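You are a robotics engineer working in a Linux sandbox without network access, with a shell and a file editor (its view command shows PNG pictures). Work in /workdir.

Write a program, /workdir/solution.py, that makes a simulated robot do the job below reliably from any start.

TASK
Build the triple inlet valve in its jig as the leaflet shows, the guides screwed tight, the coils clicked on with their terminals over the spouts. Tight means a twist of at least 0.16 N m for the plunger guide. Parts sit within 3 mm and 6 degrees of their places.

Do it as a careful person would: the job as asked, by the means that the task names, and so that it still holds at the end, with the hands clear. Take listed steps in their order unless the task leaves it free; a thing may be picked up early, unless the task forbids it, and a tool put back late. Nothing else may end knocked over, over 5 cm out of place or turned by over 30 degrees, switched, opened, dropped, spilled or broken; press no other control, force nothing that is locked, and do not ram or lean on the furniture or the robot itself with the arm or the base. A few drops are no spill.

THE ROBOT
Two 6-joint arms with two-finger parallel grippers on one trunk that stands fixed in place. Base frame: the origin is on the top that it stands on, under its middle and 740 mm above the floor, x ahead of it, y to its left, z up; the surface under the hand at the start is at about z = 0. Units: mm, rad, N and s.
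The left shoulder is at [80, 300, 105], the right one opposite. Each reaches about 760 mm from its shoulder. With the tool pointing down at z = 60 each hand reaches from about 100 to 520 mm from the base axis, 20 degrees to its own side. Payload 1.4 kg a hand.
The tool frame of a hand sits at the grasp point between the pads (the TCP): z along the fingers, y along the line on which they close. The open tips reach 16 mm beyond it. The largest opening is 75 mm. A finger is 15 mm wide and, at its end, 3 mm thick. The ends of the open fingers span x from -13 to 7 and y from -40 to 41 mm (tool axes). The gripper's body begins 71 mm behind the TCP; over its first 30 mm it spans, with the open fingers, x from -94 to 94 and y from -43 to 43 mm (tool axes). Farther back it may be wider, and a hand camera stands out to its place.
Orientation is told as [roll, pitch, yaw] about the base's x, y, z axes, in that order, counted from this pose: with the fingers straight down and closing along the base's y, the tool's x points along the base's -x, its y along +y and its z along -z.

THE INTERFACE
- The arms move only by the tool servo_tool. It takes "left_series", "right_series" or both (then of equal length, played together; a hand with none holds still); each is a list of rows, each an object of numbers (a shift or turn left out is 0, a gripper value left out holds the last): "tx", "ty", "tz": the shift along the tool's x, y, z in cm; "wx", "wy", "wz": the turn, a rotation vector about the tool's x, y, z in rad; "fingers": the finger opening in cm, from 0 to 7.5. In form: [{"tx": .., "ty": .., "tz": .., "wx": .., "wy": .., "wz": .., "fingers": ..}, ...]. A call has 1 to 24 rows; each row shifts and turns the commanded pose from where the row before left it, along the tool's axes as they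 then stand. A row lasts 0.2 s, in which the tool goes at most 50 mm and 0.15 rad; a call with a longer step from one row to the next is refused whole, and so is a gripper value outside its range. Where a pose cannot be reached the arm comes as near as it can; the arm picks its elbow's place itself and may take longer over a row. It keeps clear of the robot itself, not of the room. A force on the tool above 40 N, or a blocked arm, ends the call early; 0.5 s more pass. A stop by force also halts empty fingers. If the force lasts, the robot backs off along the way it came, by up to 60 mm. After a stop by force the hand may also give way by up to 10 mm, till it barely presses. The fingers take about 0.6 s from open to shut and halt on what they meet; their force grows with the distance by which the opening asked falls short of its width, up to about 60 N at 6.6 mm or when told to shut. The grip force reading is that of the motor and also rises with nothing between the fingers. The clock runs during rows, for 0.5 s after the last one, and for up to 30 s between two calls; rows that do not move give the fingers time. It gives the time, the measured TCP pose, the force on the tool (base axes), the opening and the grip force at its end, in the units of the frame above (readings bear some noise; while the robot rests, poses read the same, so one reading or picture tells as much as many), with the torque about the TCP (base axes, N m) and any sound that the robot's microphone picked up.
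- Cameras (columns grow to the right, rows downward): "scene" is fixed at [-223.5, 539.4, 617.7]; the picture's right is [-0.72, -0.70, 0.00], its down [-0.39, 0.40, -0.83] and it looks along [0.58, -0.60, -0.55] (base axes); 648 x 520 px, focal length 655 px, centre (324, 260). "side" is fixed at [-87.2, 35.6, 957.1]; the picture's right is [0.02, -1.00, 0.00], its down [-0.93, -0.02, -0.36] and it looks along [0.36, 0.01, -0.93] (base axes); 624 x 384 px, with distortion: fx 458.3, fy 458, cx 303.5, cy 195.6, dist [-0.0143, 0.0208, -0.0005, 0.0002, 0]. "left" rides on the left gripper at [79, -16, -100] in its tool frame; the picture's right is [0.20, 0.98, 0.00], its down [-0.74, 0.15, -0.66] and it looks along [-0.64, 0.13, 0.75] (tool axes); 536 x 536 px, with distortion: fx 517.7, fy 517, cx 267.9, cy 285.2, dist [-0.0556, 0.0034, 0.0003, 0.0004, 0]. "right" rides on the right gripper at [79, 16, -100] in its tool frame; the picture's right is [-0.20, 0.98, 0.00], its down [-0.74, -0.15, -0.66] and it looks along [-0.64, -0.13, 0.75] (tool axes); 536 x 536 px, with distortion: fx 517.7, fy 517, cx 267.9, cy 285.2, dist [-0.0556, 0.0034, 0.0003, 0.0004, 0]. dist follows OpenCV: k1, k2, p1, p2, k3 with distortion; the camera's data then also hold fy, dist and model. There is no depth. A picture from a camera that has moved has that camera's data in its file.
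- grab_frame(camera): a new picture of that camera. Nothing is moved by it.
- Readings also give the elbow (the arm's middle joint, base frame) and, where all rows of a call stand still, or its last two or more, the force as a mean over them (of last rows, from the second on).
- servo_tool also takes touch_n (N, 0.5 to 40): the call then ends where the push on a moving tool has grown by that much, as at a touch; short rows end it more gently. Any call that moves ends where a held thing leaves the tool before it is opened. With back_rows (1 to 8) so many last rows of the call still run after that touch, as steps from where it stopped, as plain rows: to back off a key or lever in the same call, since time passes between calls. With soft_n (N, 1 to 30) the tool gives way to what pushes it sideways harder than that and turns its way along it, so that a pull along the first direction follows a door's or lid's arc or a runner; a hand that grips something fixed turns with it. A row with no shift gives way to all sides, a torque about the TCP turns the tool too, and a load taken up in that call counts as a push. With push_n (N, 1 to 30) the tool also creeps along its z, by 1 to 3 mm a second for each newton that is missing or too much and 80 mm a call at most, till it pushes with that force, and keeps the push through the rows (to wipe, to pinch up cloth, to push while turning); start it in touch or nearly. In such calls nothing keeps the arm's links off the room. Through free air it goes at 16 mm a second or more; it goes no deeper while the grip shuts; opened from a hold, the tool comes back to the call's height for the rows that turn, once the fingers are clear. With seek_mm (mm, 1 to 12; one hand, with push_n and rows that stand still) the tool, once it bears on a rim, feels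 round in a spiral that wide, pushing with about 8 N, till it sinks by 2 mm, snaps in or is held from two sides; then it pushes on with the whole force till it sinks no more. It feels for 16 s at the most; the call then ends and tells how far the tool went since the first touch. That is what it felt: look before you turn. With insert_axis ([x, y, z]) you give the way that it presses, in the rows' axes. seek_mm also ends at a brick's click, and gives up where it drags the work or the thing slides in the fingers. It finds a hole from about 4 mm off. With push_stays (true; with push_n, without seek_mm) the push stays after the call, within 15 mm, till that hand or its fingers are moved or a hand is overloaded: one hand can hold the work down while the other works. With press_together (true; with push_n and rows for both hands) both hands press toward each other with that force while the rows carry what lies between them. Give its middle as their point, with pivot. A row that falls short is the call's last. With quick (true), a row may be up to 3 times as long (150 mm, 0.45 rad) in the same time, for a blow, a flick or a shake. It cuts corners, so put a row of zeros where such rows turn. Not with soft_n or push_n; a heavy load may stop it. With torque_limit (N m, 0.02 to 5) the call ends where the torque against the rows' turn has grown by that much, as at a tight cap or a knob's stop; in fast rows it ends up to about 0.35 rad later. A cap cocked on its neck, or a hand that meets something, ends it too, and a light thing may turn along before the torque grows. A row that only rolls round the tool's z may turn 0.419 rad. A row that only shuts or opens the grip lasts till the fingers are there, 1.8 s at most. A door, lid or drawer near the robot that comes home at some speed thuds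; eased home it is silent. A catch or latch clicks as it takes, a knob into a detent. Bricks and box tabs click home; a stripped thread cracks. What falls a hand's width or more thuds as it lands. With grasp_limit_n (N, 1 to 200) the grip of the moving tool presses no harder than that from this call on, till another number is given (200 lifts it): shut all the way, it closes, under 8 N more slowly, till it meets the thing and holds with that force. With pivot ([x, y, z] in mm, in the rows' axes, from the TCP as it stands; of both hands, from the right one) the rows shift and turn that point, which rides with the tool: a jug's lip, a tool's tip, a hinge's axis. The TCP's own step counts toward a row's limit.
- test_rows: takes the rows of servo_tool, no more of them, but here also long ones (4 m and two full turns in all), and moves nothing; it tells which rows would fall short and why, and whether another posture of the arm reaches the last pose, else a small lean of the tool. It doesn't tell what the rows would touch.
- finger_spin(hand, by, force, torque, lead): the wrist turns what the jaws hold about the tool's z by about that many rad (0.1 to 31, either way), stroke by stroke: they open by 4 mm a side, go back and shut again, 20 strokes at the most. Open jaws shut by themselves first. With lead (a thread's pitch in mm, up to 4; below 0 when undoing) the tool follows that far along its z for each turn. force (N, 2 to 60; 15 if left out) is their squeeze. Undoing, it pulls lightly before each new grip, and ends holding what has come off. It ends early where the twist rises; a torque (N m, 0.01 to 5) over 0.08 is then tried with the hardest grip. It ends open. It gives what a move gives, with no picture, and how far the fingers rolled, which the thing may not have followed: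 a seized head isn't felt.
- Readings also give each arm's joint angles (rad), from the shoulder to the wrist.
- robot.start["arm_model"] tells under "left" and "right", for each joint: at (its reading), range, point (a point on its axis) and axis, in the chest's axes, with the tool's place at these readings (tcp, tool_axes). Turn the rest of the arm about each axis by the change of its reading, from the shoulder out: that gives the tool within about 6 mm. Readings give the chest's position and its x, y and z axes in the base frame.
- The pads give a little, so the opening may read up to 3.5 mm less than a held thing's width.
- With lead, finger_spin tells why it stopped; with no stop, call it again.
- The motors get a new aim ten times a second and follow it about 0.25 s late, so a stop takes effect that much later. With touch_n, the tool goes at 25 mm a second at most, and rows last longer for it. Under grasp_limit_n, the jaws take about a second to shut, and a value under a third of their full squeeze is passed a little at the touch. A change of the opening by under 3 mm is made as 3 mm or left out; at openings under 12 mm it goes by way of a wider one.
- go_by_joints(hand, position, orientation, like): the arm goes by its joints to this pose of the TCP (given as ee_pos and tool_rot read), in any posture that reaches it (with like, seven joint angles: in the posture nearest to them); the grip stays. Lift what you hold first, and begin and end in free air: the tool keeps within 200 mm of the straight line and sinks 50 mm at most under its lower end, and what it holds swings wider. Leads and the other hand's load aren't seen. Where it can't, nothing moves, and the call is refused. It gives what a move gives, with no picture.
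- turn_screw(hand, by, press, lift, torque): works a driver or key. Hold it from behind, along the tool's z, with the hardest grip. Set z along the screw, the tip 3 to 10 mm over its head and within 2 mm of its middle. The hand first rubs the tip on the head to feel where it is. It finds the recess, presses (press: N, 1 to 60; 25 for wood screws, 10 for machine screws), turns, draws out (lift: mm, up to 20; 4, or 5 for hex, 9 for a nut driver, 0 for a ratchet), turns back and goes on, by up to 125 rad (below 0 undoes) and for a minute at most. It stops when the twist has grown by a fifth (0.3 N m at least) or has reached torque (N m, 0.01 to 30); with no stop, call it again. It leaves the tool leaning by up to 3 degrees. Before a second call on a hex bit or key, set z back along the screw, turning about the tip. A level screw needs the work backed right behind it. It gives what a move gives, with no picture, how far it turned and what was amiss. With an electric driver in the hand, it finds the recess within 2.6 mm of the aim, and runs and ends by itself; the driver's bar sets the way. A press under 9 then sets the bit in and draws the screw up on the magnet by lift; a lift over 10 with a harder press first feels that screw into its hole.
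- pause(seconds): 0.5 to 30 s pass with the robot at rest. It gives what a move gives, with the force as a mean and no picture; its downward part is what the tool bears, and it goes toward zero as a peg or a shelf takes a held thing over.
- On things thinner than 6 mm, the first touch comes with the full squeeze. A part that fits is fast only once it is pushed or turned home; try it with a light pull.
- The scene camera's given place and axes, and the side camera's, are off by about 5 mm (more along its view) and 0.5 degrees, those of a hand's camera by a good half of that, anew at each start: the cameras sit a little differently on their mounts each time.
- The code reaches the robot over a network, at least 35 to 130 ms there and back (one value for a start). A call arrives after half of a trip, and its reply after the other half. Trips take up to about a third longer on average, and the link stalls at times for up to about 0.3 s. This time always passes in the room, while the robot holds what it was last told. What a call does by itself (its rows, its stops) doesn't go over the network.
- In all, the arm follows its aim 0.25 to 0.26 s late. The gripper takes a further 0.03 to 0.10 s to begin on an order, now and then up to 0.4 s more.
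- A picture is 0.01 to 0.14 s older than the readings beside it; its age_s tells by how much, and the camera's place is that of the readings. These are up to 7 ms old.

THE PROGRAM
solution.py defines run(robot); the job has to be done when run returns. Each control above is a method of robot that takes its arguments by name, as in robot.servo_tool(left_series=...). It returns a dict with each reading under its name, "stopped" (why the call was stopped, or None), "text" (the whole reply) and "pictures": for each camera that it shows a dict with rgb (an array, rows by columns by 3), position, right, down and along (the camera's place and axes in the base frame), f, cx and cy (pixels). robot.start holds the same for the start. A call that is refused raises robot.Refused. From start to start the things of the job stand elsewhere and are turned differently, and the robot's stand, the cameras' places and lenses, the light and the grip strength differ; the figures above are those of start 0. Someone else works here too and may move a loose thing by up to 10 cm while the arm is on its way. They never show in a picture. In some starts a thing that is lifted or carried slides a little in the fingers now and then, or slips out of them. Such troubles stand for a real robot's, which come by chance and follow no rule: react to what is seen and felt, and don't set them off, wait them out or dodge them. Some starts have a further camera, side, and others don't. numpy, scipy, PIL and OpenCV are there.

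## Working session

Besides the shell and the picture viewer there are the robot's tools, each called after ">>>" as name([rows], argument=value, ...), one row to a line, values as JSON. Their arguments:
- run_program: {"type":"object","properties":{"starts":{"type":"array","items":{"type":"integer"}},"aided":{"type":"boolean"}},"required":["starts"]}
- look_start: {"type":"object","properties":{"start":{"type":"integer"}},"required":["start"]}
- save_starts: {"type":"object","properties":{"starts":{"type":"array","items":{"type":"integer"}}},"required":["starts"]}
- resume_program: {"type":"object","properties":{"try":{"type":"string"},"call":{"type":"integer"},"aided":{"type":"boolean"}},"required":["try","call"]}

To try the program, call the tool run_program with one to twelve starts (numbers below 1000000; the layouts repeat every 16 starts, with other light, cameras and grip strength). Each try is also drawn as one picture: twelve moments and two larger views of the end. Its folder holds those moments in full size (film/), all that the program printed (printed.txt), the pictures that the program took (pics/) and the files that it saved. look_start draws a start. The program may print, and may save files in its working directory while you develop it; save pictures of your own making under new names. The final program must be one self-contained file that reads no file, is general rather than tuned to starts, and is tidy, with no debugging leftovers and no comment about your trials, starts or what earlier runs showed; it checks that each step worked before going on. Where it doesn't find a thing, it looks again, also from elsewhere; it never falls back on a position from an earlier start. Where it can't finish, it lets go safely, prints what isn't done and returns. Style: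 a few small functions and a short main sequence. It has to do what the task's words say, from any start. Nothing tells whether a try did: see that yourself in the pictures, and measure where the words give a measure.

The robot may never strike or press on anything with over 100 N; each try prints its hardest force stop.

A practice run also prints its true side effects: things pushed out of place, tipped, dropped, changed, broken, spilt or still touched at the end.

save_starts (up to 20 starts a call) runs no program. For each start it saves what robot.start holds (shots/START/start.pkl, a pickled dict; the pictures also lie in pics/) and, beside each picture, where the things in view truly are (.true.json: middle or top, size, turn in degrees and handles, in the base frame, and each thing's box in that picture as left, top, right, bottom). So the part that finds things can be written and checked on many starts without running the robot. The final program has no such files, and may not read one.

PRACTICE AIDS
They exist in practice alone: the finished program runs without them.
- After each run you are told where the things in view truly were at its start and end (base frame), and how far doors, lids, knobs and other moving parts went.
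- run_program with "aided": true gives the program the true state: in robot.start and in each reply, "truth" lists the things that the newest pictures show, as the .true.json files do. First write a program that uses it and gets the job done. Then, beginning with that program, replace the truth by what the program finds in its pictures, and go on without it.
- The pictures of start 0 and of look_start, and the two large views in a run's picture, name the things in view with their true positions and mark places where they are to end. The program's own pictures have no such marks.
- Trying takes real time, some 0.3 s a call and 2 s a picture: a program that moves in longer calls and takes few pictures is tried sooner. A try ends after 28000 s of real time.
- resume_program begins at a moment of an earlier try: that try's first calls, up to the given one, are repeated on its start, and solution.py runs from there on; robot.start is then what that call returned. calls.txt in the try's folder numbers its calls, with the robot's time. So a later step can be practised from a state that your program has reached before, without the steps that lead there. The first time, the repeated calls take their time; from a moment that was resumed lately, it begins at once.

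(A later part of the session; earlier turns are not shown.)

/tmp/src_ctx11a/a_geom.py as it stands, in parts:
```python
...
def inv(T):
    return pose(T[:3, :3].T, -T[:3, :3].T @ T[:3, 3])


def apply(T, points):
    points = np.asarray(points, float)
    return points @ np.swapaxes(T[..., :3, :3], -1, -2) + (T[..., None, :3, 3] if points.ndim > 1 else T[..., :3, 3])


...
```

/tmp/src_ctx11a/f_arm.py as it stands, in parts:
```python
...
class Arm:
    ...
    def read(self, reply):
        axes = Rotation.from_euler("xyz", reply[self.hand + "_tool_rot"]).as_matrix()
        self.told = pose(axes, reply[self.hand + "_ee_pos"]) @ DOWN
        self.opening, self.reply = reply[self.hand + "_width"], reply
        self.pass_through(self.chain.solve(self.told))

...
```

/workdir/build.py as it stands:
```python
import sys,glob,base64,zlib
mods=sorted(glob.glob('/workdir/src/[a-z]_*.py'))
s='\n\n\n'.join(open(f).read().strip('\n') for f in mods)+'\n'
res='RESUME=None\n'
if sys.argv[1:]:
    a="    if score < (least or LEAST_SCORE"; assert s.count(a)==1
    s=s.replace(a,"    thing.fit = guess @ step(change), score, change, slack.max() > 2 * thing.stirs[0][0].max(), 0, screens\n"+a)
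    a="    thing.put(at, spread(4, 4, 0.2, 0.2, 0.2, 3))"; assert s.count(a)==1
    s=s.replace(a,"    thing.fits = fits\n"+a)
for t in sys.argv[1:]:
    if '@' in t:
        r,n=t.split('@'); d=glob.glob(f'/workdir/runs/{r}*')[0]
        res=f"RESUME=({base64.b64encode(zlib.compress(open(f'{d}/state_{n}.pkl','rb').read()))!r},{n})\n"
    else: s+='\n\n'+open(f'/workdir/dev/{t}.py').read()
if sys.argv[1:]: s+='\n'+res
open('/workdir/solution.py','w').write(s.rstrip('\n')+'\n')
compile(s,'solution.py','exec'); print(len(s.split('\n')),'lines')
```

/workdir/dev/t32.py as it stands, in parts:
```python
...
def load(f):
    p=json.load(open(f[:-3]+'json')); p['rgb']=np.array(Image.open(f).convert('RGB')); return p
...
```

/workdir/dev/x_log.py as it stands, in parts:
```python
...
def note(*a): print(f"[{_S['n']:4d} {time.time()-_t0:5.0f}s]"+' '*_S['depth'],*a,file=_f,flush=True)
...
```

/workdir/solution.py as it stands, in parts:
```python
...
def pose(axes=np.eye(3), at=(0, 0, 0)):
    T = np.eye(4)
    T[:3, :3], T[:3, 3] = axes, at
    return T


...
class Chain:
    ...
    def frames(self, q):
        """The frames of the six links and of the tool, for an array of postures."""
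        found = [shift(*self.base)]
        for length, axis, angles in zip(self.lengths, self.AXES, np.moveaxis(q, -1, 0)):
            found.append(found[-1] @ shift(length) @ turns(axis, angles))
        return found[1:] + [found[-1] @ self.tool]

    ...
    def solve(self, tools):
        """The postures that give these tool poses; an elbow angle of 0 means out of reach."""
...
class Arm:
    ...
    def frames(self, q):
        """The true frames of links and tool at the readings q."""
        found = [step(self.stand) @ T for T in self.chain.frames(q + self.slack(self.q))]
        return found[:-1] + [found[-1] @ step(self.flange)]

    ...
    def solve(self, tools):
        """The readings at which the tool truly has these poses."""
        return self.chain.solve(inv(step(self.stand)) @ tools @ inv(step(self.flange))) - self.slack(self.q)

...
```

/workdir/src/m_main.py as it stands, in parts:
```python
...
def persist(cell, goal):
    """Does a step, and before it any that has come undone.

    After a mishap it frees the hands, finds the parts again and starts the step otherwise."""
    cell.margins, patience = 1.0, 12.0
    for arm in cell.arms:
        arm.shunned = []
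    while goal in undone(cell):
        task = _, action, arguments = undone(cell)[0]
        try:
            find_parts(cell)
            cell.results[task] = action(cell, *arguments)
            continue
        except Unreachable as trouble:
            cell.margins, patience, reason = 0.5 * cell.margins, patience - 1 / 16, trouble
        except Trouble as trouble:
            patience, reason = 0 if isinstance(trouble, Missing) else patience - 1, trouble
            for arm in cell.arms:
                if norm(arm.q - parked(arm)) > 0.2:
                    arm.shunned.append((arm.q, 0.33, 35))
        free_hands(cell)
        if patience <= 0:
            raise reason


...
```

```bash
cd /workdir && cat dev/x_log.py | head -120; sed -n '/pick left/,$p' runs/054_start616/log.txt | cut -c1-220 | tail -62 | head -40
```

```text
LYING_GUIDE=GUIDE.rests[1]
import pickle,time,os,traceback
np.set_printoptions(suppress=True,precision=2,linewidth=200)
_f=open('log.txt','w'); _t0=time.time(); _S=dict(n=0,pic=0,truth=None,clock=0,depth=0); os.makedirs('o',exist_ok=True)
def note(*a): print(f"[{_S['n']:4d} {time.time()-_t0:5.0f}s]"+' '*_S['depth'],*a,file=_f,flush=True)
def six(v): return '('+' '.join(f'{x:.1f}' for x in np.r_[v[:3],np.degrees(v[3:])])+')'
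class Spy:
    def __init__(s,r): s.r=r; s.start=r.start; s.Refused=r.Refused
    def __getattr__(s,k):
        def f(**a):
            r=getattr(s.r,k)(**a); _S['n']+=1
            if r.get('truth'): _S['truth']=r['truth']
            if k=='grab_frame': _S['raw']=r['pictures'][a['camera']]
            else:
                extra=[l for l in r['text'].split('\n') if not l.startswith(('left_','right_','chest','clock','truth')) and l.strip() and 'joints allow' not in l]
                if k=='test_rows': note('   test_rows',(r['text'].split('(row')[1][:75] if '(row' in r['text'] else 'ok'))
                elif r.get('stopped') or extra: note('   >>',k,{x:y for x,y in a.items() if 'series' not in x},r.get('stopped'),' | '.join(extra)[:330])
            return r
        return f
_measure=measure
def measure(cell,arm,view,thing,*a,**k):
    thing.fit=None; ok=_measure(cell,arm,view,thing,*a,**k)
    if not hasattr(view,'im'):
        view.im=cv2.resize(np.uint8(255*(view.rgb[:,:,::-1]/255).clip(0,1)**.7),None,fx=1.5,fy=1.5,interpolation=cv2.INTER_CUBIC); view.n=_S['n']; view.keep=[]
    if thing.fit:
        fit,score,ch,doubt,m,scr=thing.fit
        note(f"  see {thing.kind.name[:9]}{'*' if thing.holder else ''} {'ok' if ok else 'NO'} s={score:.2f} {'WIDE' if doubt else ''}",six(ch))
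        for p in view.outline(thing.parts,fit,scr,gap=4)[1]: cv2.circle(view.im,tuple(np.int32((p*1.5+.25)*16)),13,(255,0,255) if ok else (0,0,255),-1,cv2.LINE_AA,4)
        view.keep.append((thing.kind.name,thing.kind.upright.rests.index(thing.kind),bool(thing.holder),fit,score,ok))
        cv2.imwrite(f'o/{view.n:04d}.jpg',view.im[::-1,::-1],[1,88])
        pickle.dump(dict(pic={**_S['raw'],'rgb':cv2.imencode('.jpg',_S['raw']['rgb'],[1,95])[1]},fits=view.keep,mount=arm.mount,opening=arm.opening,hand=arm.hand,tool=arm.tool),open(f'o/{view.n:04d}.pkl','wb'))
    else: note('  see',thing.kind.name,'out of view')
    return ok
_settle=Arm.settle
def _s(self,goal,*a,**k):
    n=_S['n']; e=lambda:six(np.r_[apply(self.tool,k.get('point',(0,0,16)))-apply(goal,k.get('point',(0,0,16))),as_step(self.tool@inv(goal))[3:]]); e0=e()
    r=_settle(self,goal,*a,**k); note('  settle',e0,'->',e(),_S['n']-n); return r
Arm.settle=_s
_glide=Arm.glide
def _g(self,goal,*a,**k):
    r=_glide(self,goal,*a,**k); note('  glide',goal[:3,3].round(0),'err',six(np.r_[self.tool[:3,3]-goal[:3,3],as_step(self.tool@inv(goal))[3:]]),'F',self.reply[self.hand+'_force']); return r
Arm.glide=_g
_sf=Arm.set_fingers
def _sf2(self,o,*a,**k):
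    p=self.tool[:3,3]; r=_sf(self,o,*a,**k); note('  fingers',o,'->',self.opening,self.reply[self.hand+'_grip_force'],'crept',self.tool[:3,3]-p); return r
Arm.set_fingers=_sf2
def _d(x):
    if isinstance(x,Thing): return f'{x.kind.name}@{x.middle.round(0)}'
    if isinstance(x,Arm): return x.hand
    if isinstance(x,(str,int,float)): return str(x)[:12]
    if isinstance(x,np.ndarray) and x.shape==(6,): return str(x)
    return ''
def traced(name):
    f=globals()[name]
    def g(*a,**k):
        note(name,*filter(None,map(_d,a))); _S['depth']+=1
        try: return f(*a,**k)
        except Trouble as e: note('!! TROUBLE in',name,':',e); raise
        finally: _S['depth']-=1
    globals()[name]=g
def truth_things(cell):
    T={}
    for t in cell.robot.start['truth']: T[(t['name'],*t['centre'])]=t
    pl=np.array([t['centre'] for t in T.values() if t['name']=='plunger']); c=pl.mean(0)
    cell.add(JIG,shift(c[0]-10,c[1]+165),np.eye(6)*1e-10); cell.add(RACK,shift(c[0],c[1]),spread(5,5,.1,.1,.1,2))
    for t in T.values():
        P=shift(*t['centre'][:2])@turn(Z*(t['yaw']+90)*DEG); n=t['name']
        if n=='leaflet': cell.add(LEAFLET,P,ON_TABLE)
        elif n=='plunger': cell.add(PLUNGER,P@shift(z=5),spread(5,5,.3,1,1,1))
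        elif n=='plunger guide': cell.add(LYING_GUIDE,P@turn(Z*-90*DEG)@shift(-17.5),ON_TABLE)
        elif n=='coil': cell.add(COIL,P@shift(7),ON_TABLE)
        elif n=='diaphragm': cell.add(DIAPHRAGM,P,ON_TABLE)
        else: cell.add(BODY,P@shift(1),ON_TABLE)
def say_truth(cell,*names):
    for cam in ('side',): cell.robot.grab_frame(camera=cam)
    j=cell.all(JIG)[0].pose[:3,3]
    note('TRUTH',[(t['name'],t['centre'],t['yaw'],t['tilt']) for t in _S['truth'] if t['name'] in names and abs(t['centre'][0]-j[0])<40 and abs(t['centre'][1]-j[1])<90])
import io,base64,zlib
_names={id(v):k for k,v in list(globals().items()) if isinstance(v,(Kind,type)) and (isinstance(v,Kind) or k in('Cell','Arm','Thing','Belief','Chain'))}
_names.update({id(g):f'{k}.grips[{i}]' for k,v in list(globals().items()) if isinstance(v,Kind) for i,g in enumerate(v.grips)})
for k,v in list(globals().items()):
    if isinstance(v,Kind):
        for j,r in enumerate(v.rests): _names.setdefault(id(r),f'{k}.rests[{j}]'); [_names.setdefault(id(g),f'{k}.rests[{j}].grips[{i}]') for i,g in enumerate(r.grips)]
_names.update({id(t):f'STEPS[{i}]' for i,t in enumerate(STEPS)})
class _P(pickle.Pickler):
    def persistent_id(s,o): return 'robot' if isinstance(o,Spy) else _names.get(id(o))
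def checkpoint(cell,tag):
    for t in cell.belief.owners: t.fit=t.fits=None
    for a in cell.arms: a.reply={k:v for k,v in a.reply.items() if k!='pictures'}
    try: _P(open(f'state_{_S["n"]}.pkl','wb')).dump(cell); note('CHECKPOINT',tag)
    except Exception as e: note('no checkpoint',e)
def restore(robot,text,n):
    spy=Spy(robot); _S['n']=n
    class U(pickle.Unpickler):
        def persistent_load(s,k): return spy if k=='robot' else eval(k,globals())
    return U(io.BytesIO(zlib.decompress(base64.b64decode(text)))).load()
[ 197   343s]       test_rows ok
[ 198   344s]       test_rows  15: the arm would meet the robot's body; short by 7.0 mm and 0.035 rad; no
[ 199   345s]       test_rows ok
[ 200   345s]       test_rows  15: the arm would meet the robot's body; short by 8.0 mm and 0.017 rad; no
[ 201   346s]       test_rows  15: the arm would meet the robot's body; short by 4.0 mm and 0.017 rad; no
[ 202   346s]       test_rows ok
[ 203   347s]       test_rows  16: the arm would meet the robot's body; short by 7.0 mm and 0.035 rad; no
[ 204   347s]       test_rows ok
[ 205   348s]       test_rows  12: the arm would meet the robot's body; short by 6.0 mm and 0.052 rad; no
[ 206   348s]       test_rows  15: the arm would meet the robot's body; short by 10.0 mm and 0.087 rad; n
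[ 207   349s]       test_rows  15: the arm would meet the robot's body; short by 6.0 mm and 0.052 rad; no
[ 208   349s]       test_rows  14: the arm would meet the robot's body; short by 13.0 mm and 0.122 rad; n
[ 209   350s]       test_rows  15: the arm would meet the robot's body; short by 12.0 mm and 0.087 rad; n
[ 210   351s]       test_rows  15: the arm would meet the robot's body; short by 13.0 mm and 0.07 rad; no
[ 211   352s]       test_rows  16: the arm would meet the robot's body; short by 13.0 mm and 0.105 rad; n
[ 211   352s]    !! TROUBLE in reach_for : there is no free way for the arm
[ 211   352s]   !! TROUBLE in pick : there is no free way for the arm
[ 211   352s]  !! TROUBLE in fetch : there is no free way for the arm
[ 211   352s] free_hands
[ 212   353s]    fingers 75 -> 75.0 0.2 crept [0.01 0.01 0.1 ]
[ 212   353s] find_parts
[ 212   353s] fetch diaphragm@[  6. 229.  10.]
[ 212   357s]  pick left diaphragm@[  6. 229.  10.]
[ 212   357s]   reach_for left diaphragm@[  6. 229.  10.]
[ 213   359s]      fingers 75 -> 75.0 0.1 crept [0.04 0.05 0.  ]
[ 214   367s]       test_rows ok
[ 215   367s]       test_rows ok
[ 218   373s]       test_rows ok
[ 220   376s]      see diaphragm ok s=0.71  (-0.5 6.8 1.8 0.0 0.1 0.1)
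[ 221   376s]       test_rows ok
[ 222   377s]      glide [ -1. 214.  38.] err (1.6 0.7 2.3 0.1 -0.3 -0.0) F [1.0, -0.5, 1.4]
[ 223   378s]      see diaphragm ok s=0.72  (-0.6 -0.7 0.5 -0.1 0.1 -0.0)
[ 224   378s]       test_rows ok
[ 226   379s]       test_rows ok
[ 227   380s]      settle (2.1 1.3 2.4 0.2 -0.4 -0.0) -> (0.3 -0.3 -0.7 0.1 0.5 -0.5) 4
[ 228   380s]       test_rows ok
[ 229   382s]      glide [ -1. 214.  24.] err (0.4 0.3 0.5 0.1 0.1 -0.3) F [0.5, -0.4, 1.4]
[ 229   382s]   close_on left diaphragm@[  5. 233.  10.]
[ 230   382s]      see diaphragm ok s=0.75  (0.0 -0.2 -0.1 -0.1 -0.0 -0.0)
[ 230   382s]      settle (0.3 0.4 0.5 0.1 0.1 -0.3) -> (0.3 0.4 0.5 0.1 0.1 -0.3) 0
```

```bash
cd /workdir && cat dev/t49.py; cat dev/x_probe4.py | head -50; ls runs/054_start616; sed -n 75,146p src/d_parts.py
```

```text
exec(open('/workdir/dev/st.py').read())
import os
for run in sorted(glob.glob('runs/051_*'))+sorted(glob.glob('runs/052_*')):
  run=run[5:]; n=max(int(f[6:-4]) for f in os.listdir('runs/'+run) if f.startswith('state_'))
  c=state(run,n); ds=[t for t in c.all(DIAPHRAGM) if not t.done and t.middle[0]<50]
  if not ds: continue
  d=ds[0]; C=grip_costs(c,d,[d.pose])[0]; out=[]
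  for i in np.argsort(C.ravel())[:5]:
    a,h,s=np.unravel_index(i,C.shape); g,hold=DIAPHRAGM.holds[h]; T=d.pose@DIAPHRAGM.spins[s]@hold
    out.append(f"{'LR'[a]}{g.aside:+.0f} lean{np.degrees(np.arccos(-T[2,2])):.0f} spin{(np.degrees(yaw_of(d.pose))+15*s)%360:.0f} {C[a,h,s]:.1f}")
  print(run,d.middle[:2],' | '.join(out))
import re
def run(robot):
  try:
    cell=Cell(Spy(robot)); out=[]; cell.floor=-99; real=robot
    for arm in cell.arms: arm.follow([folded(arm,0)],42); arm.follow([parked(arm)],42)
    arm=cell.arms[0]; spins=np.arange(180,233,7.5); k=int(round(abs(robot.start['left_ee_pos'][0])*10))
    def T_of(lean,spin,aside,y,dx,dz=0): return shift(9+dx,y,5+dz)@turn(Z*spin*DEG)@grips(12,3,8,(1,0,14),[0],[lean],0,aside).holds[0]
    arm.follow([folded(arm,0)],42); arm.follow([folded(arm,-140*DEG)],42); arm.set_fingers(75)
    q0=arm.chain.solve(T_of(36,187,15,228,-20,55)); note('home',arm.follow([arm.chain.solve(T_of(36,187,15,228,-25,70)),q0],20),arm.q,q0)
    for y in (228,236):
      for aside in (8,15,22,27):
        for lean in (30,42):
          line=[]
          for spin in spins:
            def test(dx):
                top=arm.chain.solve(T_of(lean,spin,aside,y,min(dx,-8),50)); down=arm.chain.solve(np.array([T_of(lean,spin,aside,y,dx,z) for z in np.linspace(30,0,15)]))
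                if arm.chain.leeway(down).min()<0: return 'L'
                path=np.vstack([np.linspace(arm.q,top,7)[1:],np.linspace(top,down[0],4)[1:-1],down]); poses=[arm.command,*arm.chain.frames(path)[-1]]
                t=real.test_rows(**{arm.hand+'_series':[row_of(as_step(inv(a)@b)) for a,b in zip(poses,poses[1:])]})['text']
                m=re.search(r'\(row (\d+): ([^;]*);',t); out.append((arm.hand,75,arm.q,path,t,cell.other(arm).q,(y,aside,lean,spin,dx)))
                return m and m[1]+('o' if 'other' in m[2] else 'b' if 'body' in m[2] else '?')
            lo,hi,why=-10,22,''
            while hi-lo>1.1:
                r=test((lo+hi)/2)
                if r: hi,why=(lo+hi)/2,r
                else: lo=(lo+hi)/2
            line.append(f'{lo:4.0f}/{why:3s}')
          note('MAP',y,f'{aside:3d} {lean:3d}',*line)
    pickle.dump(out,open('probe.pkl','wb')); checkpoint(cell,'x')
  except Exception: note(traceback.format_exc()); print('CRASH')
calls.txt
film
film.png
log.txt
o
pics
printed.txt
solution.py
state_80.pkl
def fingers_model(opening):
    return [part for side in (1, -1) for part in placed(shift(0, side * opening / 2), FINGERS[side])]


Grip = collections.namedtuple("Grip", "width squeeze holds bother margin aside")


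def grips(width, squeeze, tips, middle, yaws, leans, bother=0.0, aside=0.0):
    """Tool poses that hold the point `middle` of a part, with the lowest fingertip at the height `tips`.

    In a cramped place the wide open hand may stand `aside`; one finger then draws the part to the middle."""
    holds = []
    for yaw, lean in itertools.product(np.radians(yaws), np.radians(leans)):
        beyond = (middle[2] - tips - 6 * abs(np.sin(lean))) / np.cos(lean)
        holds.append(shift(*middle) @ turn(Z * yaw) @ DOWN @ turn(Y * lean) @ shift(-0.5, aside, beyond - 16))
    return Grip(width, squeeze, np.array(holds), bother, min(2.5, tips - 2), aside)


def planes_round(corners):
    return np.unique(ConvexHull(corners).equations.round(3), axis=0)


def outside(planes, points):
    return (points @ planes[:, :3].T + planes[:, 3]).max(-1)


class Kind:
    """What is known of a sort of thing: its shape, and the grips that suit it, the usual one first."""

    def __init__(self, name, parts, *grips, is_round=False):
        self.name, self.parts, self.grips, self.is_round = name, parts, grips, is_round
        self.holds = [(grip, hold) for grip in grips for hold in grip.holds]
        self.upright, self.lie, self.rests = self, np.eye(4), [self]
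        self.spins = turns(Z, np.radians(np.arange(0, 360, 15 if is_round else 360)))
        pieces = [apply(at, solid.corners) for solid, at in parts]
        corners = np.vstack(pieces)
        self.corners, self.planes = corners[ConvexHull(corners).vertices], planes_round(corners)
        self.skin = np.vstack([self.corners, *(along_line(a, b, 20)[0] for a, b in
                                               itertools.combinations(pieces[0], 2) if norm(a - b) > 100)])
        self.pieces = [planes_round(piece) for piece in pieces]
        self.middle = (corners.min(0) + corners.max(0)) / 2
        self.size, self.height = norm(corners - self.middle).max(), corners[:, 2].max()

    def lying(self, tilt, along, height, *grips, spin=0):
        """Adds a way of lying: tipped toward x, with the point `along` its axis at this height over the origin."""
        lie = shift(z=height) @ turn(Y * tilt * DEG) @ turn(Z * spin * DEG) @ shift(z=-along)
        kind = Kind(self.name, placed(lie, self.parts), *grips)
        kind.upright, kind.lie = self, lie
        self.rests.append(kind)
        return kind


LEANS = (0, 10, -10, 20, -20, 30, -30, 40, -40)
JIG = Kind("jig", jig_model())
RACK = Kind("rack", rack_model())
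LEAFLET = Kind("leaflet", leaflet_model())
BODY = Kind("valve body", body_model(), grips(29, 35, 24.5, 30 * Z, range(0, 360, 30), LEANS))
DIAPHRAGM = Kind("diaphragm", diaphragm_model(), grips(12, 3, 10.5, 15.5 * Z, [0], (*LEANS, 45, -45)),
                 *(grips(12, 3, 8, (1, 0, 14), [0], (30, 42), 2, aside) for aside in (17, -17)), is_round=True)
PLUNGER = Kind("plunger", plunger_model(), grips(6, 20, 17, 24 * Z, [0], LEANS), is_round=True)
GUIDE = Kind("plunger guide", guide_model(), grips(20.5, 35, 16.5, 21.5 * Z, [0], LEANS), is_round=True)
COIL = Kind("coil", coil_model(), grips(28.8, 55, 8, 16 * Z, (0, 180), (*LEANS, 25, -25)),
            grips(40, 10, 9, (-7, 0, 15), (90, 270), LEANS, 8))
STEEP = (*LEANS, 35, -35, 44, -44)
LYING_PLUNGER = PLUNGER.lying(90, 16, 3.15, grips(6, 20, 0.4, 3.15 * Z, (0, 180), (*STEEP, 48, -48)))
GUIDE.lying(109, 7, 20, grips(37, 25, 12, 20 * Z, (0, 180), STEEP),
            grips(12, 25, 5, (30, 0, 10), [0], (0, 10, 20, 30, 40), 8))
DIAPHRAGM.lying(108, 11, 8.1, grips(12, 3, 3, 8.1 * Z, (0, 180), STEEP))
COIL.lying(90, 12, 13.1, grips(28.8, 40, 5, 13 * Z, (0, 180), STEEP))
COIL.lying(90, 12, 14.4, grips(40, 10, 6, (0, -7, 14.4), (0, 180), STEEP), spin=90)
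COIL.lying(90, 12, 14.4, grips(40, 10, 6, (0, 7, 14.4), (0, 180), STEEP), spin=-90)
```

```bash
cd /workdir && cat dev/st.py; cat > dev/t50.py <<'E'
exec(open('/workdir/dev/st.py').read())
import os,re
for run in sorted(glob.glob('runs/054_*')):
  L=open(run+'/log.txt').read().split('\n')
  last75=False
  for i,l in enumerate(L):
    if 'reach_for' in l and 'TROUBLE' not in l: who=l.split()[-4:]; op=re.search(r'fingers ([\d.]+)',L[i+1]); op=op and op[1]
    if 'close_on' in l and 'TROUBLE' not in l and '@[  ' in l:
        n=int(re.search(r'\[ *(\d+)',L[i+1])[1]); f=f'{run}/o/{n:04d}.pkl'
        if os.path.exists(f):
            p=pickle.load(open(f,'rb')); T=p['tool']; cam=T@p['mount']; d=[cam@x[3] if False else x[3] for x in p['fits'] if x[0]=='diaphragm'][0]
            D=cam@d; rel=apply(inv(T),D[:3,3]+14*Z)
            print(run[9:],p['hand'],op,'tool',T[:3,3].round(0),'lean',round(np.degrees(np.arccos(-T[2,2]))),'z dir',round(np.degrees(np.arctan2(T[1,2],T[0,2]))),'rel',rel.round(0),'D',D[:3,3].round(0))
E
python3 dev/t50.py
```

```text
exec(open('/workdir/dev/lib.py').read())
LYING_GUIDE=GUIDE.rests[1]
def state(run,n):
    class U(pickle.Unpickler):
        def persistent_load(s,k): return None if k=='robot' else eval(k,globals())
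    c=U(open(glob.glob(f'/workdir/runs/{run}*')[0]+f'/state_{n}.pkl','rb')).load()
    c.margins=1.0; return c
LYING_GUIDE=GUIDE.rests[1]
start440 right 20.25 tool [ -4. 224.  32.] lean 30 z dir 61 rel [ 0. -5. 21.] D [  5. 230.  -0.]
start440 left 75 tool [ -4. 218.  25.] lean 42 z dir 15 rel [  1. -17.  15.] D [  2. 237.   0.]
start488 left 75 tool [ -3. 208.  24.] lean 42 z dir 15 rel [  1. -17.  14.] D [  3. 228.   0.]
start504 right 18.28125 tool [ -2. 223.  34.] lean 41 z dir 61 rel [ 7. -2. 21.] D [  4. 229.  -0.]
start504 left 18.28125 tool [-12. 229.  31.] lean 38 z dir 2 rel [ 3. -7. 24.] D [  5. 237.   1.]
start520 right 20.25 tool [ -2. 223.  37.] lean 30 z dir 62 rel [ 3. -4. 25.] D [  6. 229.  -0.]
start520 left 75 tool [ -2. 210.  24.] lean 42 z dir 15 rel [  2. -17.  15.] D [  5. 229.   0.]
start584 right 19.125 tool [ -1. 223.  40.] lean 41 z dir 61 rel [10. -3. 26.] D [  6. 230.   0.]
start584 left 75 tool [  0. 211.  24.] lean 42 z dir 15 rel [  1. -17.  14.] D [  5. 230.   0.]
start616 right 20.25 tool [ -1. 216.  33.] lean 40 z dir 76 rel [ 2. -3. 24.] D [  6. 229.  -0.]
start616 right 20.25 tool [ -1. 221.  31.] lean 40 z dir 60 rel [ 3. -1. 20.] D [  6. 229.   0.]
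start616 left 75 tool [ -0. 214.  24.] lean 42 z dir 15 rel [  0. -17.  14.] D [  5. 233.   0.]
start648 right 22.5 tool [ -2. 230.  35.] lean 30 z dir 63 rel [ 6. -8. 22.] D [  7. 231.  -0.]
start648 left 75 tool [  0. 213.  24.] lean 42 z dir 15 rel [  1. -16.  14.] D [  6. 232.   0.]
```

```bash
cd /workdir && sed -i "s/+sorted(glob.glob('runs\/052_\*'))//" dev/t49.py && cat dev/lib.py | head -20; python3 dev/t49.py | cut -c1-200; sed -i 's/\[0\], (30, 42), 2, aside)/[0], [42], 1, aside)/' src/d_parts.py; echo; python3 dev/t49.py | cut -c1-200
```

```text
import pickle,glob,sys,json,time
for _f in sorted(glob.glob('/workdir/src/[a-z]_*.py')): exec(compile(open(_f).read(),_f,'exec'))
sys.path.insert(0,'/workdir/dev')
from mont import mont
np.set_printoptions(suppress=True,precision=2,linewidth=170)
def draw(view,parts,T,screens=(),zoom=2,crop=True,size=530,label=''):
    P,px,n,J=view.outline(parts,T,screens,gap=3)
    im=np.uint8(255*(view.rgb[:,:,::-1]/255).clip(0,1)**.7)
    if crop and len(px):
        lo,hi=px.min(0)-15,px.max(0)+15; c=(lo+hi)/2; w=max(hi-lo)
    else: c=np.array(im.shape[1::-1])/2; w=max(im.shape)
    s=size/w; M=np.array([[-s,0,size/2+s*c[0]],[0,-s,size/2+s*c[1]]])
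    im=cv2.warpAffine(im,M,(size,size),flags=cv2.INTER_CUBIC)
    for p in px@M[:,:2].T+M[:,2]: cv2.circle(im,tuple(np.int32(p*16)),14,(255,0,255),-1,cv2.LINE_AA,4)
    cv2.putText(im,label,(4,16),0,.55,(0,255,255),1)
    return im
def tool(r,h): return pose(Rotation.from_euler('xyz',r[h+'_tool_rot']).as_matrix(),r[h+'_ee_pos'])@DOWN
def bundle(build,params,items,free,rounds=(3,2,1.5,1,1,1,1),sig=2.0):
    """items: dict(view,T,prior,cov,screens)"""
    p0=dict(params)
051_start440 [  4.66 231.05] L+17 lean30 spin195 6.1 | L+17 lean42 spin195 8.7 | L+0 lean40 spin180 11.5 | L+17 lean30 spin180 14.3 | L+17 lean42 spin180 14.5
051_start488 [  2.31 227.98] L+17 lean30 spin195 7.5 | L+17 lean42 spin195 8.8 | L+0 lean40 spin180 12.1 | L+17 lean30 spin180 14.9 | L+17 lean42 spin180 15.0
051_start504 [  2.25 229.67] L+17 lean42 spin195 9.2 | L+17 lean30 spin195 9.2 | L+0 lean40 spin180 15.1 | L+17 lean42 spin180 16.2 | L+17 lean30 spin180 16.8
051_start520 [  3.84 230.26] L+17 lean30 spin195 6.7 | L+17 lean42 spin195 8.9 | L+0 lean40 spin180 11.3 | L+0 lean30 spin180 15.3 | L+17 lean42 spin180 15.3
051_start536 [  4.   229.96] L+17 lean30 spin195 6.6 | L+17 lean42 spin195 9.0 | L+0 lean40 spin180 11.7 | L+17 lean30 spin210 14.0 | L+0 lean30 spin180 14.4
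051_start552 [  6.14 229.4 ] L+17 lean42 spin195 9.2 | L+17 lean30 spin195 10.3 | L+17 lean42 spin180 16.3 | L+17 lean30 spin180 16.4 | L+17 lean42 spin210 16.5
051_start568 [  2.97 231.23] L+17 lean42 spin195 9.0 | L+17 lean30 spin195 10.6 | L+17 lean42 spin180 15.1 | L+17 lean30 spin180 15.7 | L+17 lean42 spin210 16.5
051_start584 [  4.42 229.82] L+17 lean30 spin195 7.5 | L+17 lean42 spin195 8.8 | L+0 lean40 spin180 11.4 | L+17 lean42 spin180 14.8 | L+17 lean30 spin180 14.9
051_start600 [  0.81 231.17] L+17 lean42 spin195 10.8 | L+17 lean30 spin195 12.7 | L+17 lean42 spin180 15.4 | L+17 lean30 spin180 15.5 | L+17 lean42 spin210 17.7
051_start616 [  4.49 229.41] L+17 lean30 spin195 6.0 | L+17 lean42 spin195 8.8 | L+0 lean40 spin180 11.0 | L+0 lean30 spin180 13.3 | L+17 lean42 spin180 14.7
051_start632 [  0.44 234.02] L+17 lean30 spin195 5.8 | L+0 lean40 spin180 8.6 | L+17 lean42 spin195 9.1 | L+17 lean30 spin180 12.5 | L+17 lean42 spin180 12.7
051_start648 [  6.67 231.17] L+17 lean30 spin195 9.5 | L+17 lean42 spin195 9.8 | L+0 lean40 spin180 16.4 | L+17 lean42 spin210 16.5 | L+17 lean42 spin180 18.4

051_start440 [  4.66 231.05] L+17 lean42 spin195 7.7 | L+0 lean40 spin180 11.5 | L+17 lean42 spin180 13.5 | L+0 lean30 spin180 14.8 | L+17 lean42 spin210 16.3
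051_start488 [  2.31 227.98] L+17 lean42 spin195 7.8 | L+0 lean40 spin180 12.1 | L+17 lean42 spin180 14.0 | L+17 lean42 spin210 15.6 | L+0 lean30 spin180 17.0
051_start504 [  2.25 229.67] L+17 lean42 spin195 8.2 | L+0 lean40 spin180 15.1 | L+17 lean42 spin180 15.2 | L+17 lean42 spin210 16.4 | L+0 lean45 spin180 20.7
051_start520 [  3.84 230.26] L+17 lean42 spin195 7.9 | L+0 lean40 spin180 11.3 | L+17 lean42 spin180 14.3 | L+0 lean30 spin180 15.3 | L+17 lean42 spin210 16.8
051_start536 [  4.   229.96] L+17 lean42 spin195 8.0 | L+0 lean40 spin180 11.7 | L+0 lean30 spin180 14.4 | L+17 lean42 spin180 14.7 | L+17 lean42 spin210 14.7
051_start552 [  6.14 229.4 ] L+17 lean42 spin195 8.2 | L+17 lean42 spin180 15.3 | L+17 lean42 spin210 15.5 | L+0 lean40 spin180 17.2 | L+0 lean10 spin180 19.5
051_start568 [  2.97 231.23] L+17 lean42 spin195 8.0 | L+17 lean42 spin180 14.1 | L+17 lean42 spin210 15.5 | L+0 lean40 spin180 17.0 | L+0 lean40 spin195 20.9
051_start584 [  4.42 229.82] L+17 lean42 spin195 7.8 | L+0 lean40 spin180 11.4 | L+17 lean42 spin180 13.8 | L+17 lean42 spin210 16.1 | L+0 lean45 spin180 18.4
051_start600 [  0.81 231.17] L+17 lean42 spin195 9.8 | L+17 lean42 spin180 14.4 | L+17 lean42 spin210 16.7 | L+0 lean10 spin180 17.8 | R+0 lean40 spin75 19.9
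051_start616 [  4.49 229.41] L+17 lean42 spin195 7.8 | L+0 lean40 spin180 11.0 | L+0 lean30 spin180 13.3 | L+17 lean42 spin180 13.7 | L+0 lean20 spin180 15.4
051_start632 [  0.44 234.02] L+17 lean42 spin195 8.1 | L+0 lean40 spin180 8.6 | L+17 lean42 spin180 11.7 | L+0 lean30 spin180 13.9 | L+0 lean45 spin180 16.1
051_start648 [  6.67 231.17] L+17 lean42 spin195 8.8 | L+17 lean42 spin210 15.5 | L+0 lean40 spin180 16.4 | L+17 lean42 spin180 17.4 | L+0 lean30 spin180 21.6
```

```bash
cd /workdir && cat >> dev/x_log.py <<'E'
_rf=reach_for
def reach_for(cell,arm,thing,grip,hold):
    T=thing.pose@hold; note(f"  HOLD {arm.hand} aside {grip.aside} lean {np.degrees(np.arccos(-T[2,2].clip(-1,1))):.0f} xdir {np.degrees(np.arctan2(T[1,0],T[0,0])):.0f} read",arm.chain.frames(arm.solve(T))[-1][:3,3].round(0),T[:3,3].round(0)); return _rf(cell,arm,thing,grip,hold)
E
python3 build.py x_log x_l8 && sed -i 's/cell.margins, patience = 1.0, 12.0/cell.margins, patience = 1.0, 3.5/' solution.py
```

```text
2111 lines
```

>>> run_program(starts=[504,536,440,552,568,600,632,424])

```text
start 504: the program ran to its end; ended at 346 s after 182 calls; force stops 0; side effects: none; picture: runs/055_start504/film.png
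truly, at the start (base frame, mm): valve body middle [30.0, 473.0, 17.0], turned 152.0 degrees; diaphragm middle [316.0, 237.0, 10.0], turned 172.0 degrees; plunger middle [175.0, 35.0, 20.0], turned -90.0 degrees; diaphragm middle [5.0, 228.0, 10.0], turned 106.0 degrees; plunger middle [215.0, 35.0, 20.0], turned -90.0 degrees; diaphragm middle [302.0, 300.0, 10.0], turned 43.0 degrees; plunger guide middle [457.0, -153.0, 14.0], turned -46.0 degrees; coil middle [113.0, -3.0, 12.0], turned -141.0 degrees; plunger guide middle [370.0, -190.0, 14.0], turned -49.0 degrees; coil middle [321.0, -31.0, 12.0], turned -39.0 degrees; plunger guide middle [134.0, -115.0, 14.0], turned -140.0 degrees; coil middle [316.0, 150.0, 12.0], turned 24.0 degrees; leaflet middle [466.0, 283.0, 133.0], turned -91.0 degrees
truly, at the end (base frame, mm): valve body middle [30.0, 473.0, 17.0], turned 152.0 degrees; diaphragm middle [316.0, 237.0, 10.0], turned 172.0 degrees; plunger middle [175.0, 35.0, 20.0], turned -90.0 degrees; diaphragm middle [281.0, 425.0, 10.0], turned 61.0 degrees; plunger middle [215.0, 35.0, 20.0], turned -90.0 degrees; diaphragm middle [302.0, 300.0, 10.0], turned 43.0 degrees; plunger guide middle [457.0, -153.0, 14.0], turned -46.0 degrees; coil middle [113.0, -3.0, 12.0], turned -141.0 degrees; plunger guide middle [370.0, -190.0, 14.0], turned -49.0 degrees; coil middle [321.0, -31.0, 12.0], turned -39.0 degrees; plunger guide middle [134.0, -115.0, 14.0], turned -140.0 degrees; coil middle [316.0, 150.0, 12.0], turned 24.0 degrees; leaflet middle [466.0, 283.0, 133.0], turned -91.0 degrees

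start 536: the program ran to its end; ended at 292 s after 181 calls; force stops 0; side effects: none; picture: runs/055_start536/film.png
truly, at the start (base frame, mm): valve body middle [30.0, 473.0, 17.0], turned 152.0 degrees; diaphragm middle [316.0, 237.0, 10.0], turned 172.0 degrees; plunger middle [175.0, 35.0, 20.0], turned -90.0 degrees; diaphragm middle [5.0, 228.0, 10.0], turned 106.0 degrees; plunger middle [215.0, 35.0, 20.0], turned -90.0 degrees; diaphragm middle [302.0, 300.0, 10.0], turned 43.0 degrees; plunger middle [255.0, 35.0, 20.0], turned -90.0 degrees; plunger guide middle [457.0, -153.0, 14.0], turned -46.0 degrees; coil middle [113.0, -3.0, 12.0], turned -141.0 degrees; plunger guide middle [370.0, -190.0, 14.0], turned -49.0 degrees; coil middle [321.0, -31.0, 12.0], turned -39.0 degrees; plunger guide middle [134.0, -115.0, 14.0], turned -140.0 degrees; coil middle [316.0, 150.0, 12.0], turned 24.0 degrees; leaflet middle [466.0, 283.0, 133.0], turned -91.0 degrees
truly, at the end (base frame, mm): valve body middle [30.0, 473.0, 17.0], turned 152.0 degrees; diaphragm middle [316.0, 237.0, 10.0], turned 172.0 degrees; plunger middle [175.0, 35.0, 20.0], turned -90.0 degrees; diaphragm middle [277.0, 398.0, 10.0], turned 67.0 degrees; plunger middle [215.0, 35.0, 20.0], turned -90.0 degrees; diaphragm middle [302.0, 300.0, 10.0], turned 43.0 degrees; plunger middle [255.0, 35.0, 20.0], turned -90.0 degrees; plunger guide middle [457.0, -153.0, 14.0], turned -46.0 degrees; coil middle [113.0, -3.0, 12.0], turned -141.0 degrees; plunger guide middle [370.0, -190.0, 14.0], turned -49.0 degrees; coil middle [321.0, -31.0, 12.0], turned -39.0 degrees; plunger guide middle [134.0, -115.0, 14.0], turned -140.0 degrees; coil middle [316.0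, 150.0, 12.0], turned 24.0 degrees; leaflet middle [466.0, 283.0, 133.0], turned -91.0 degrees

start 440: the program ran to its end; ended at 354 s after 192 calls; force stops 0; side effects: none; picture: runs/055_start440/film.png
truly, at the start (base frame, mm): valve body middle [30.0, 473.0, 17.0], turned 152.0 degrees; diaphragm middle [316.0, 237.0, 10.0], turned 172.0 degrees; plunger middle [175.0, 35.0, 20.0], turned -90.0 degrees; diaphragm middle [5.0, 228.0, 10.0], turned 106.0 degrees; plunger middle [215.0, 35.0, 20.0], turned -90.0 degrees; diaphragm middle [302.0, 300.0, 10.0], turned 43.0 degrees; plunger middle [255.0, 35.0, 20.0], turned -90.0 degrees; plunger guide middle [457.0, -153.0, 14.0], turned -46.0 degrees; coil middle [113.0, -3.0, 12.0], turned -141.0 degrees; plunger guide middle [370.0, -190.0, 14.0], turned -49.0 degrees; coil middle [321.0, -31.0, 12.0], turned -39.0 degrees; plunger guide middle [134.0, -115.0, 14.0], turned -140.0 degrees; coil middle [316.0, 150.0, 12.0], turned 24.0 degrees; leaflet middle [466.0, 283.0, 133.0], turned -91.0 degrees
truly, at the end (base frame, mm): valve body middle [30.0, 473.0, 17.0], turned 152.0 degrees; diaphragm middle [316.0, 237.0, 10.0], turned 172.0 degrees; plunger middle [175.0, 35.0, 20.0], turned -90.0 degrees; diaphragm middle [295.0, 415.0, 10.0], turned 45.0 degrees; plunger middle [215.0, 35.0, 20.0], turned -90.0 degrees; diaphragm middle [302.0, 300.0, 10.0], turned 43.0 degrees; plunger middle [255.0, 35.0, 20.0], turned -90.0 degrees; plunger guide middle [457.0, -153.0, 14.0], turned -46.0 degrees; coil middle [113.0, -3.0, 12.0], turned -141.0 degrees; plunger guide middle [370.0, -190.0, 14.0], turned -49.0 degrees; coil middle [321.0, -31.0, 12.0], turned -39.0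 degrees; plunger guide middle [134.0, -115.0, 14.0], turned -140.0 degrees; coil middle [316.0, 150.0, 12.0], turned 24.0 degrees; leaflet middle [466.0, 283.0, 133.0], turned -91.0 degrees

start 552: the program ran to its end; ended at 372 s after 214 calls; force stops 0; side effects: none; picture: runs/055_start552/film.png
truly, at the start (base frame, mm): valve body middle [30.0, 473.0, 17.0], turned 152.0 degrees; diaphragm middle [316.0, 237.0, 10.0], turned 172.0 degrees; diaphragm middle [5.0, 228.0, 10.0], turned 106.0 degrees; diaphragm middle [302.0, 300.0, 10.0], turned 43.0 degrees; plunger guide middle [457.0, -153.0, 14.0], turned -46.0 degrees; coil middle [113.0, -3.0, 12.0], turned -141.0 degrees; plunger guide middle [370.0, -190.0, 14.0], turned -49.0 degrees; coil middle [321.0, -31.0, 12.0], turned -39.0 degrees; plunger guide middle [134.0, -115.0, 14.0], turned -140.0 degrees; coil middle [316.0, 150.0, 12.0], turned 24.0 degrees; leaflet middle [466.0, 283.0, 133.0], turned -91.0 degrees
truly, at the end (base frame, mm): valve body middle [30.0, 473.0, 17.0], turned 152.0 degrees; diaphragm middle [316.0, 237.0, 10.0], turned 172.0 degrees; diaphragm middle [262.0, 402.0, 10.0], turned 47.0 degrees; diaphragm middle [302.0, 300.0, 10.0], turned 43.0 degrees; plunger guide middle [457.0, -153.0, 14.0], turned -46.0 degrees; coil middle [113.0, -3.0, 12.0], turned -141.0 degrees; plunger guide middle [370.0, -190.0, 14.0], turned -49.0 degrees; coil middle [321.0, -31.0, 12.0], turned -39.0 degrees; plunger guide middle [134.0, -115.0, 14.0], turned -140.0 degrees; coil middle [316.0, 150.0, 12.0], turned 24.0 degrees; leaflet middle [466.0, 283.0, 133.0], turned -91.0 degrees

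start 568: the program ran to its end; ended at 272 s after 145 calls; force stops 0; side effects: none; picture: runs/055_start568/film.png
truly, at the start (base frame, mm): valve body middle [30.0, 473.0, 17.0], turned 152.0 degrees; diaphragm middle [316.0, 237.0, 10.0], turned 172.0 degrees; diaphragm middle [5.0, 228.0, 10.0], turned 106.0 degrees; plunger middle [215.0, 35.0, 20.0], turned -90.0 degrees; diaphragm middle [302.0, 300.0, 10.0], turned 43.0 degrees; plunger guide middle [457.0, -153.0, 14.0], turned -46.0 degrees; coil middle [113.0, -3.0, 12.0], turned -141.0 degrees; plunger guide middle [370.0, -190.0, 14.0], turned -49.0 degrees; coil middle [321.0, -31.0, 12.0], turned -39.0 degrees; plunger guide middle [134.0, -115.0, 14.0], turned -140.0 degrees; coil middle [316.0, 150.0, 12.0], turned 24.0 degrees; leaflet middle [466.0, 283.0, 133.0], turned -91.0 degrees
truly, at the end (base frame, mm): valve body middle [30.0, 473.0, 17.0], turned 152.0 degrees; diaphragm middle [316.0, 237.0, 10.0], turned 172.0 degrees; diaphragm middle [306.0, 405.0, 10.0], turned 45.0 degrees; plunger middle [215.0, 35.0, 20.0], turned -90.0 degrees; diaphragm middle [302.0, 300.0, 10.0], turned 43.0 degrees; plunger guide middle [457.0, -153.0, 14.0], turned -46.0 degrees; coil middle [113.0, -3.0, 12.0], turned -141.0 degrees; plunger guide middle [370.0, -190.0, 14.0], turned -49.0 degrees; coil middle [321.0, -31.0, 12.0], turned -39.0 degrees; plunger guide middle [134.0, -115.0, 14.0], turned -140.0 degrees; coil middle [316.0, 150.0, 12.0], turned 24.0 degrees; leaflet middle [466.0, 283.0, 133.0], turned -91.0 degrees

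start 600: the program ran to its end; ended at 363 s after 215 calls; force stops 0; side effects: none; picture: runs/055_start600/film.png
truly, at the start (base frame, mm): valve body middle [30.0, 473.0, 17.0], turned 152.0 degrees; diaphragm middle [316.0, 237.0, 10.0], turned 172.0 degrees; diaphragm middle [5.0, 228.0, 10.0], turned 106.0 degrees; diaphragm middle [302.0, 300.0, 10.0], turned 43.0 degrees; plunger guide middle [457.0, -153.0, 14.0], turned -46.0 degrees; coil middle [113.0, -3.0, 12.0], turned -141.0 degrees; plunger guide middle [370.0, -190.0, 14.0], turned -49.0 degrees; coil middle [321.0, -31.0, 12.0], turned -39.0 degrees; plunger guide middle [134.0, -115.0, 14.0], turned -140.0 degrees; coil middle [316.0, 150.0, 12.0], turned 24.0 degrees; leaflet middle [466.0, 283.0, 133.0], turned -91.0 degrees
truly, at the end (base frame, mm): valve body middle [30.0, 473.0, 17.0], turned 152.0 degrees; diaphragm middle [316.0, 237.0, 10.0], turned 172.0 degrees; diaphragm middle [269.0, 422.0, 10.0], turned 46.0 degrees; diaphragm middle [302.0, 300.0, 10.0], turned 43.0 degrees; plunger guide middle [457.0, -153.0, 14.0], turned -46.0 degrees; coil middle [113.0, -3.0, 12.0], turned -141.0 degrees; plunger guide middle [370.0, -190.0, 14.0], turned -49.0 degrees; coil middle [321.0, -31.0, 12.0], turned -39.0 degrees; plunger guide middle [134.0, -115.0, 14.0], turned -140.0 degrees; coil middle [316.0, 150.0, 12.0], turned 24.0 degrees; leaflet middle [466.0, 283.0, 133.0], turned -91.0 degrees

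start 632: the program ran to its end; ended at 296 s after 145 calls; force stops 0; side effects: none; picture: runs/055_start632/film.png
truly, at the start (base frame, mm): valve body middle [30.0, 473.0, 17.0], turned 152.0 degrees; diaphragm middle [316.0, 237.0, 10.0], turned 172.0 degrees; diaphragm middle [5.0, 228.0, 10.0], turned 106.0 degrees; diaphragm middle [302.0, 300.0, 10.0], turned 43.0 degrees; plunger guide middle [457.0, -153.0, 14.0], turned -46.0 degrees; coil middle [113.0, -3.0, 12.0], turned -141.0 degrees; plunger guide middle [370.0, -190.0, 14.0], turned -49.0 degrees; coil middle [321.0, -31.0, 12.0], turned -39.0 degrees; plunger guide middle [134.0, -115.0, 14.0], turned -140.0 degrees; coil middle [316.0, 150.0, 12.0], turned 24.0 degrees; leaflet middle [466.0, 283.0, 133.0], turned -91.0 degrees
truly, at the end (base frame, mm): valve body middle [30.0, 473.0, 17.0], turned 152.0 degrees; diaphragm middle [316.0, 237.0, 10.0], turned 172.0 degrees; diaphragm middle [263.0, 390.0, 10.0], turned 32.0 degrees; diaphragm middle [302.0, 300.0, 10.0], turned 43.0 degrees; plunger guide middle [457.0, -153.0, 14.0], turned -46.0 degrees; coil middle [113.0, -3.0, 12.0], turned -141.0 degrees; plunger guide middle [370.0, -190.0, 14.0], turned -49.0 degrees; coil middle [321.0, -31.0, 12.0], turned -39.0 degrees; plunger guide middle [134.0, -115.0, 14.0], turned -140.0 degrees; coil middle [316.0, 150.0, 12.0], turned 24.0 degrees; leaflet middle [466.0, 283.0, 133.0], turned -91.0 degrees

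start 424: the program ran to its end; ended at 291 s after 139 calls; force stops 0; side effects: none; picture: runs/055_start424/film.png
truly, at the start (base frame, mm): valve body middle [30.0, 473.0, 17.0], turned 152.0 degrees; diaphragm middle [316.0, 237.0, 10.0], turned 172.0 degrees; diaphragm middle [5.0, 228.0, 10.0], turned 106.0 degrees; diaphragm middle [302.0, 300.0, 10.0], turned 43.0 degrees; plunger guide middle [457.0, -153.0, 14.0], turned -46.0 degrees; coil middle [113.0, -3.0, 12.0], turned -141.0 degrees; plunger guide middle [370.0, -190.0, 14.0], turned -49.0 degrees; coil middle [321.0, -31.0, 12.0], turned -39.0 degrees; plunger guide middle [134.0, -115.0, 14.0], turned -140.0 degrees; coil middle [316.0, 150.0, 12.0], turned 24.0 degrees; leaflet middle [466.0, 283.0, 133.0], turned -91.0 degrees
truly, at the end (base frame, mm): valve body middle [30.0, 473.0, 17.0], turned 152.0 degrees; diaphragm middle [316.0, 237.0, 10.0], turned 172.0 degrees; diaphragm middle [253.0, 384.0, 10.0], turned 31.0 degrees; diaphragm middle [302.0, 300.0, 10.0], turned 43.0 degrees; plunger guide middle [457.0, -153.0, 14.0], turned -46.0 degrees; coil middle [113.0, -3.0, 12.0], turned -141.0 degrees; plunger guide middle [370.0, -190.0, 14.0], turned -49.0 degrees; coil middle [321.0, -31.0, 12.0], turned -39.0 degrees; plunger guide middle [134.0, -115.0, 14.0], turned -140.0 degrees; coil middle [316.0, 150.0, 12.0], turned 24.0 degrees; leaflet middle [466.0, 283.0, 133.0], turned -91.0 degrees
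```

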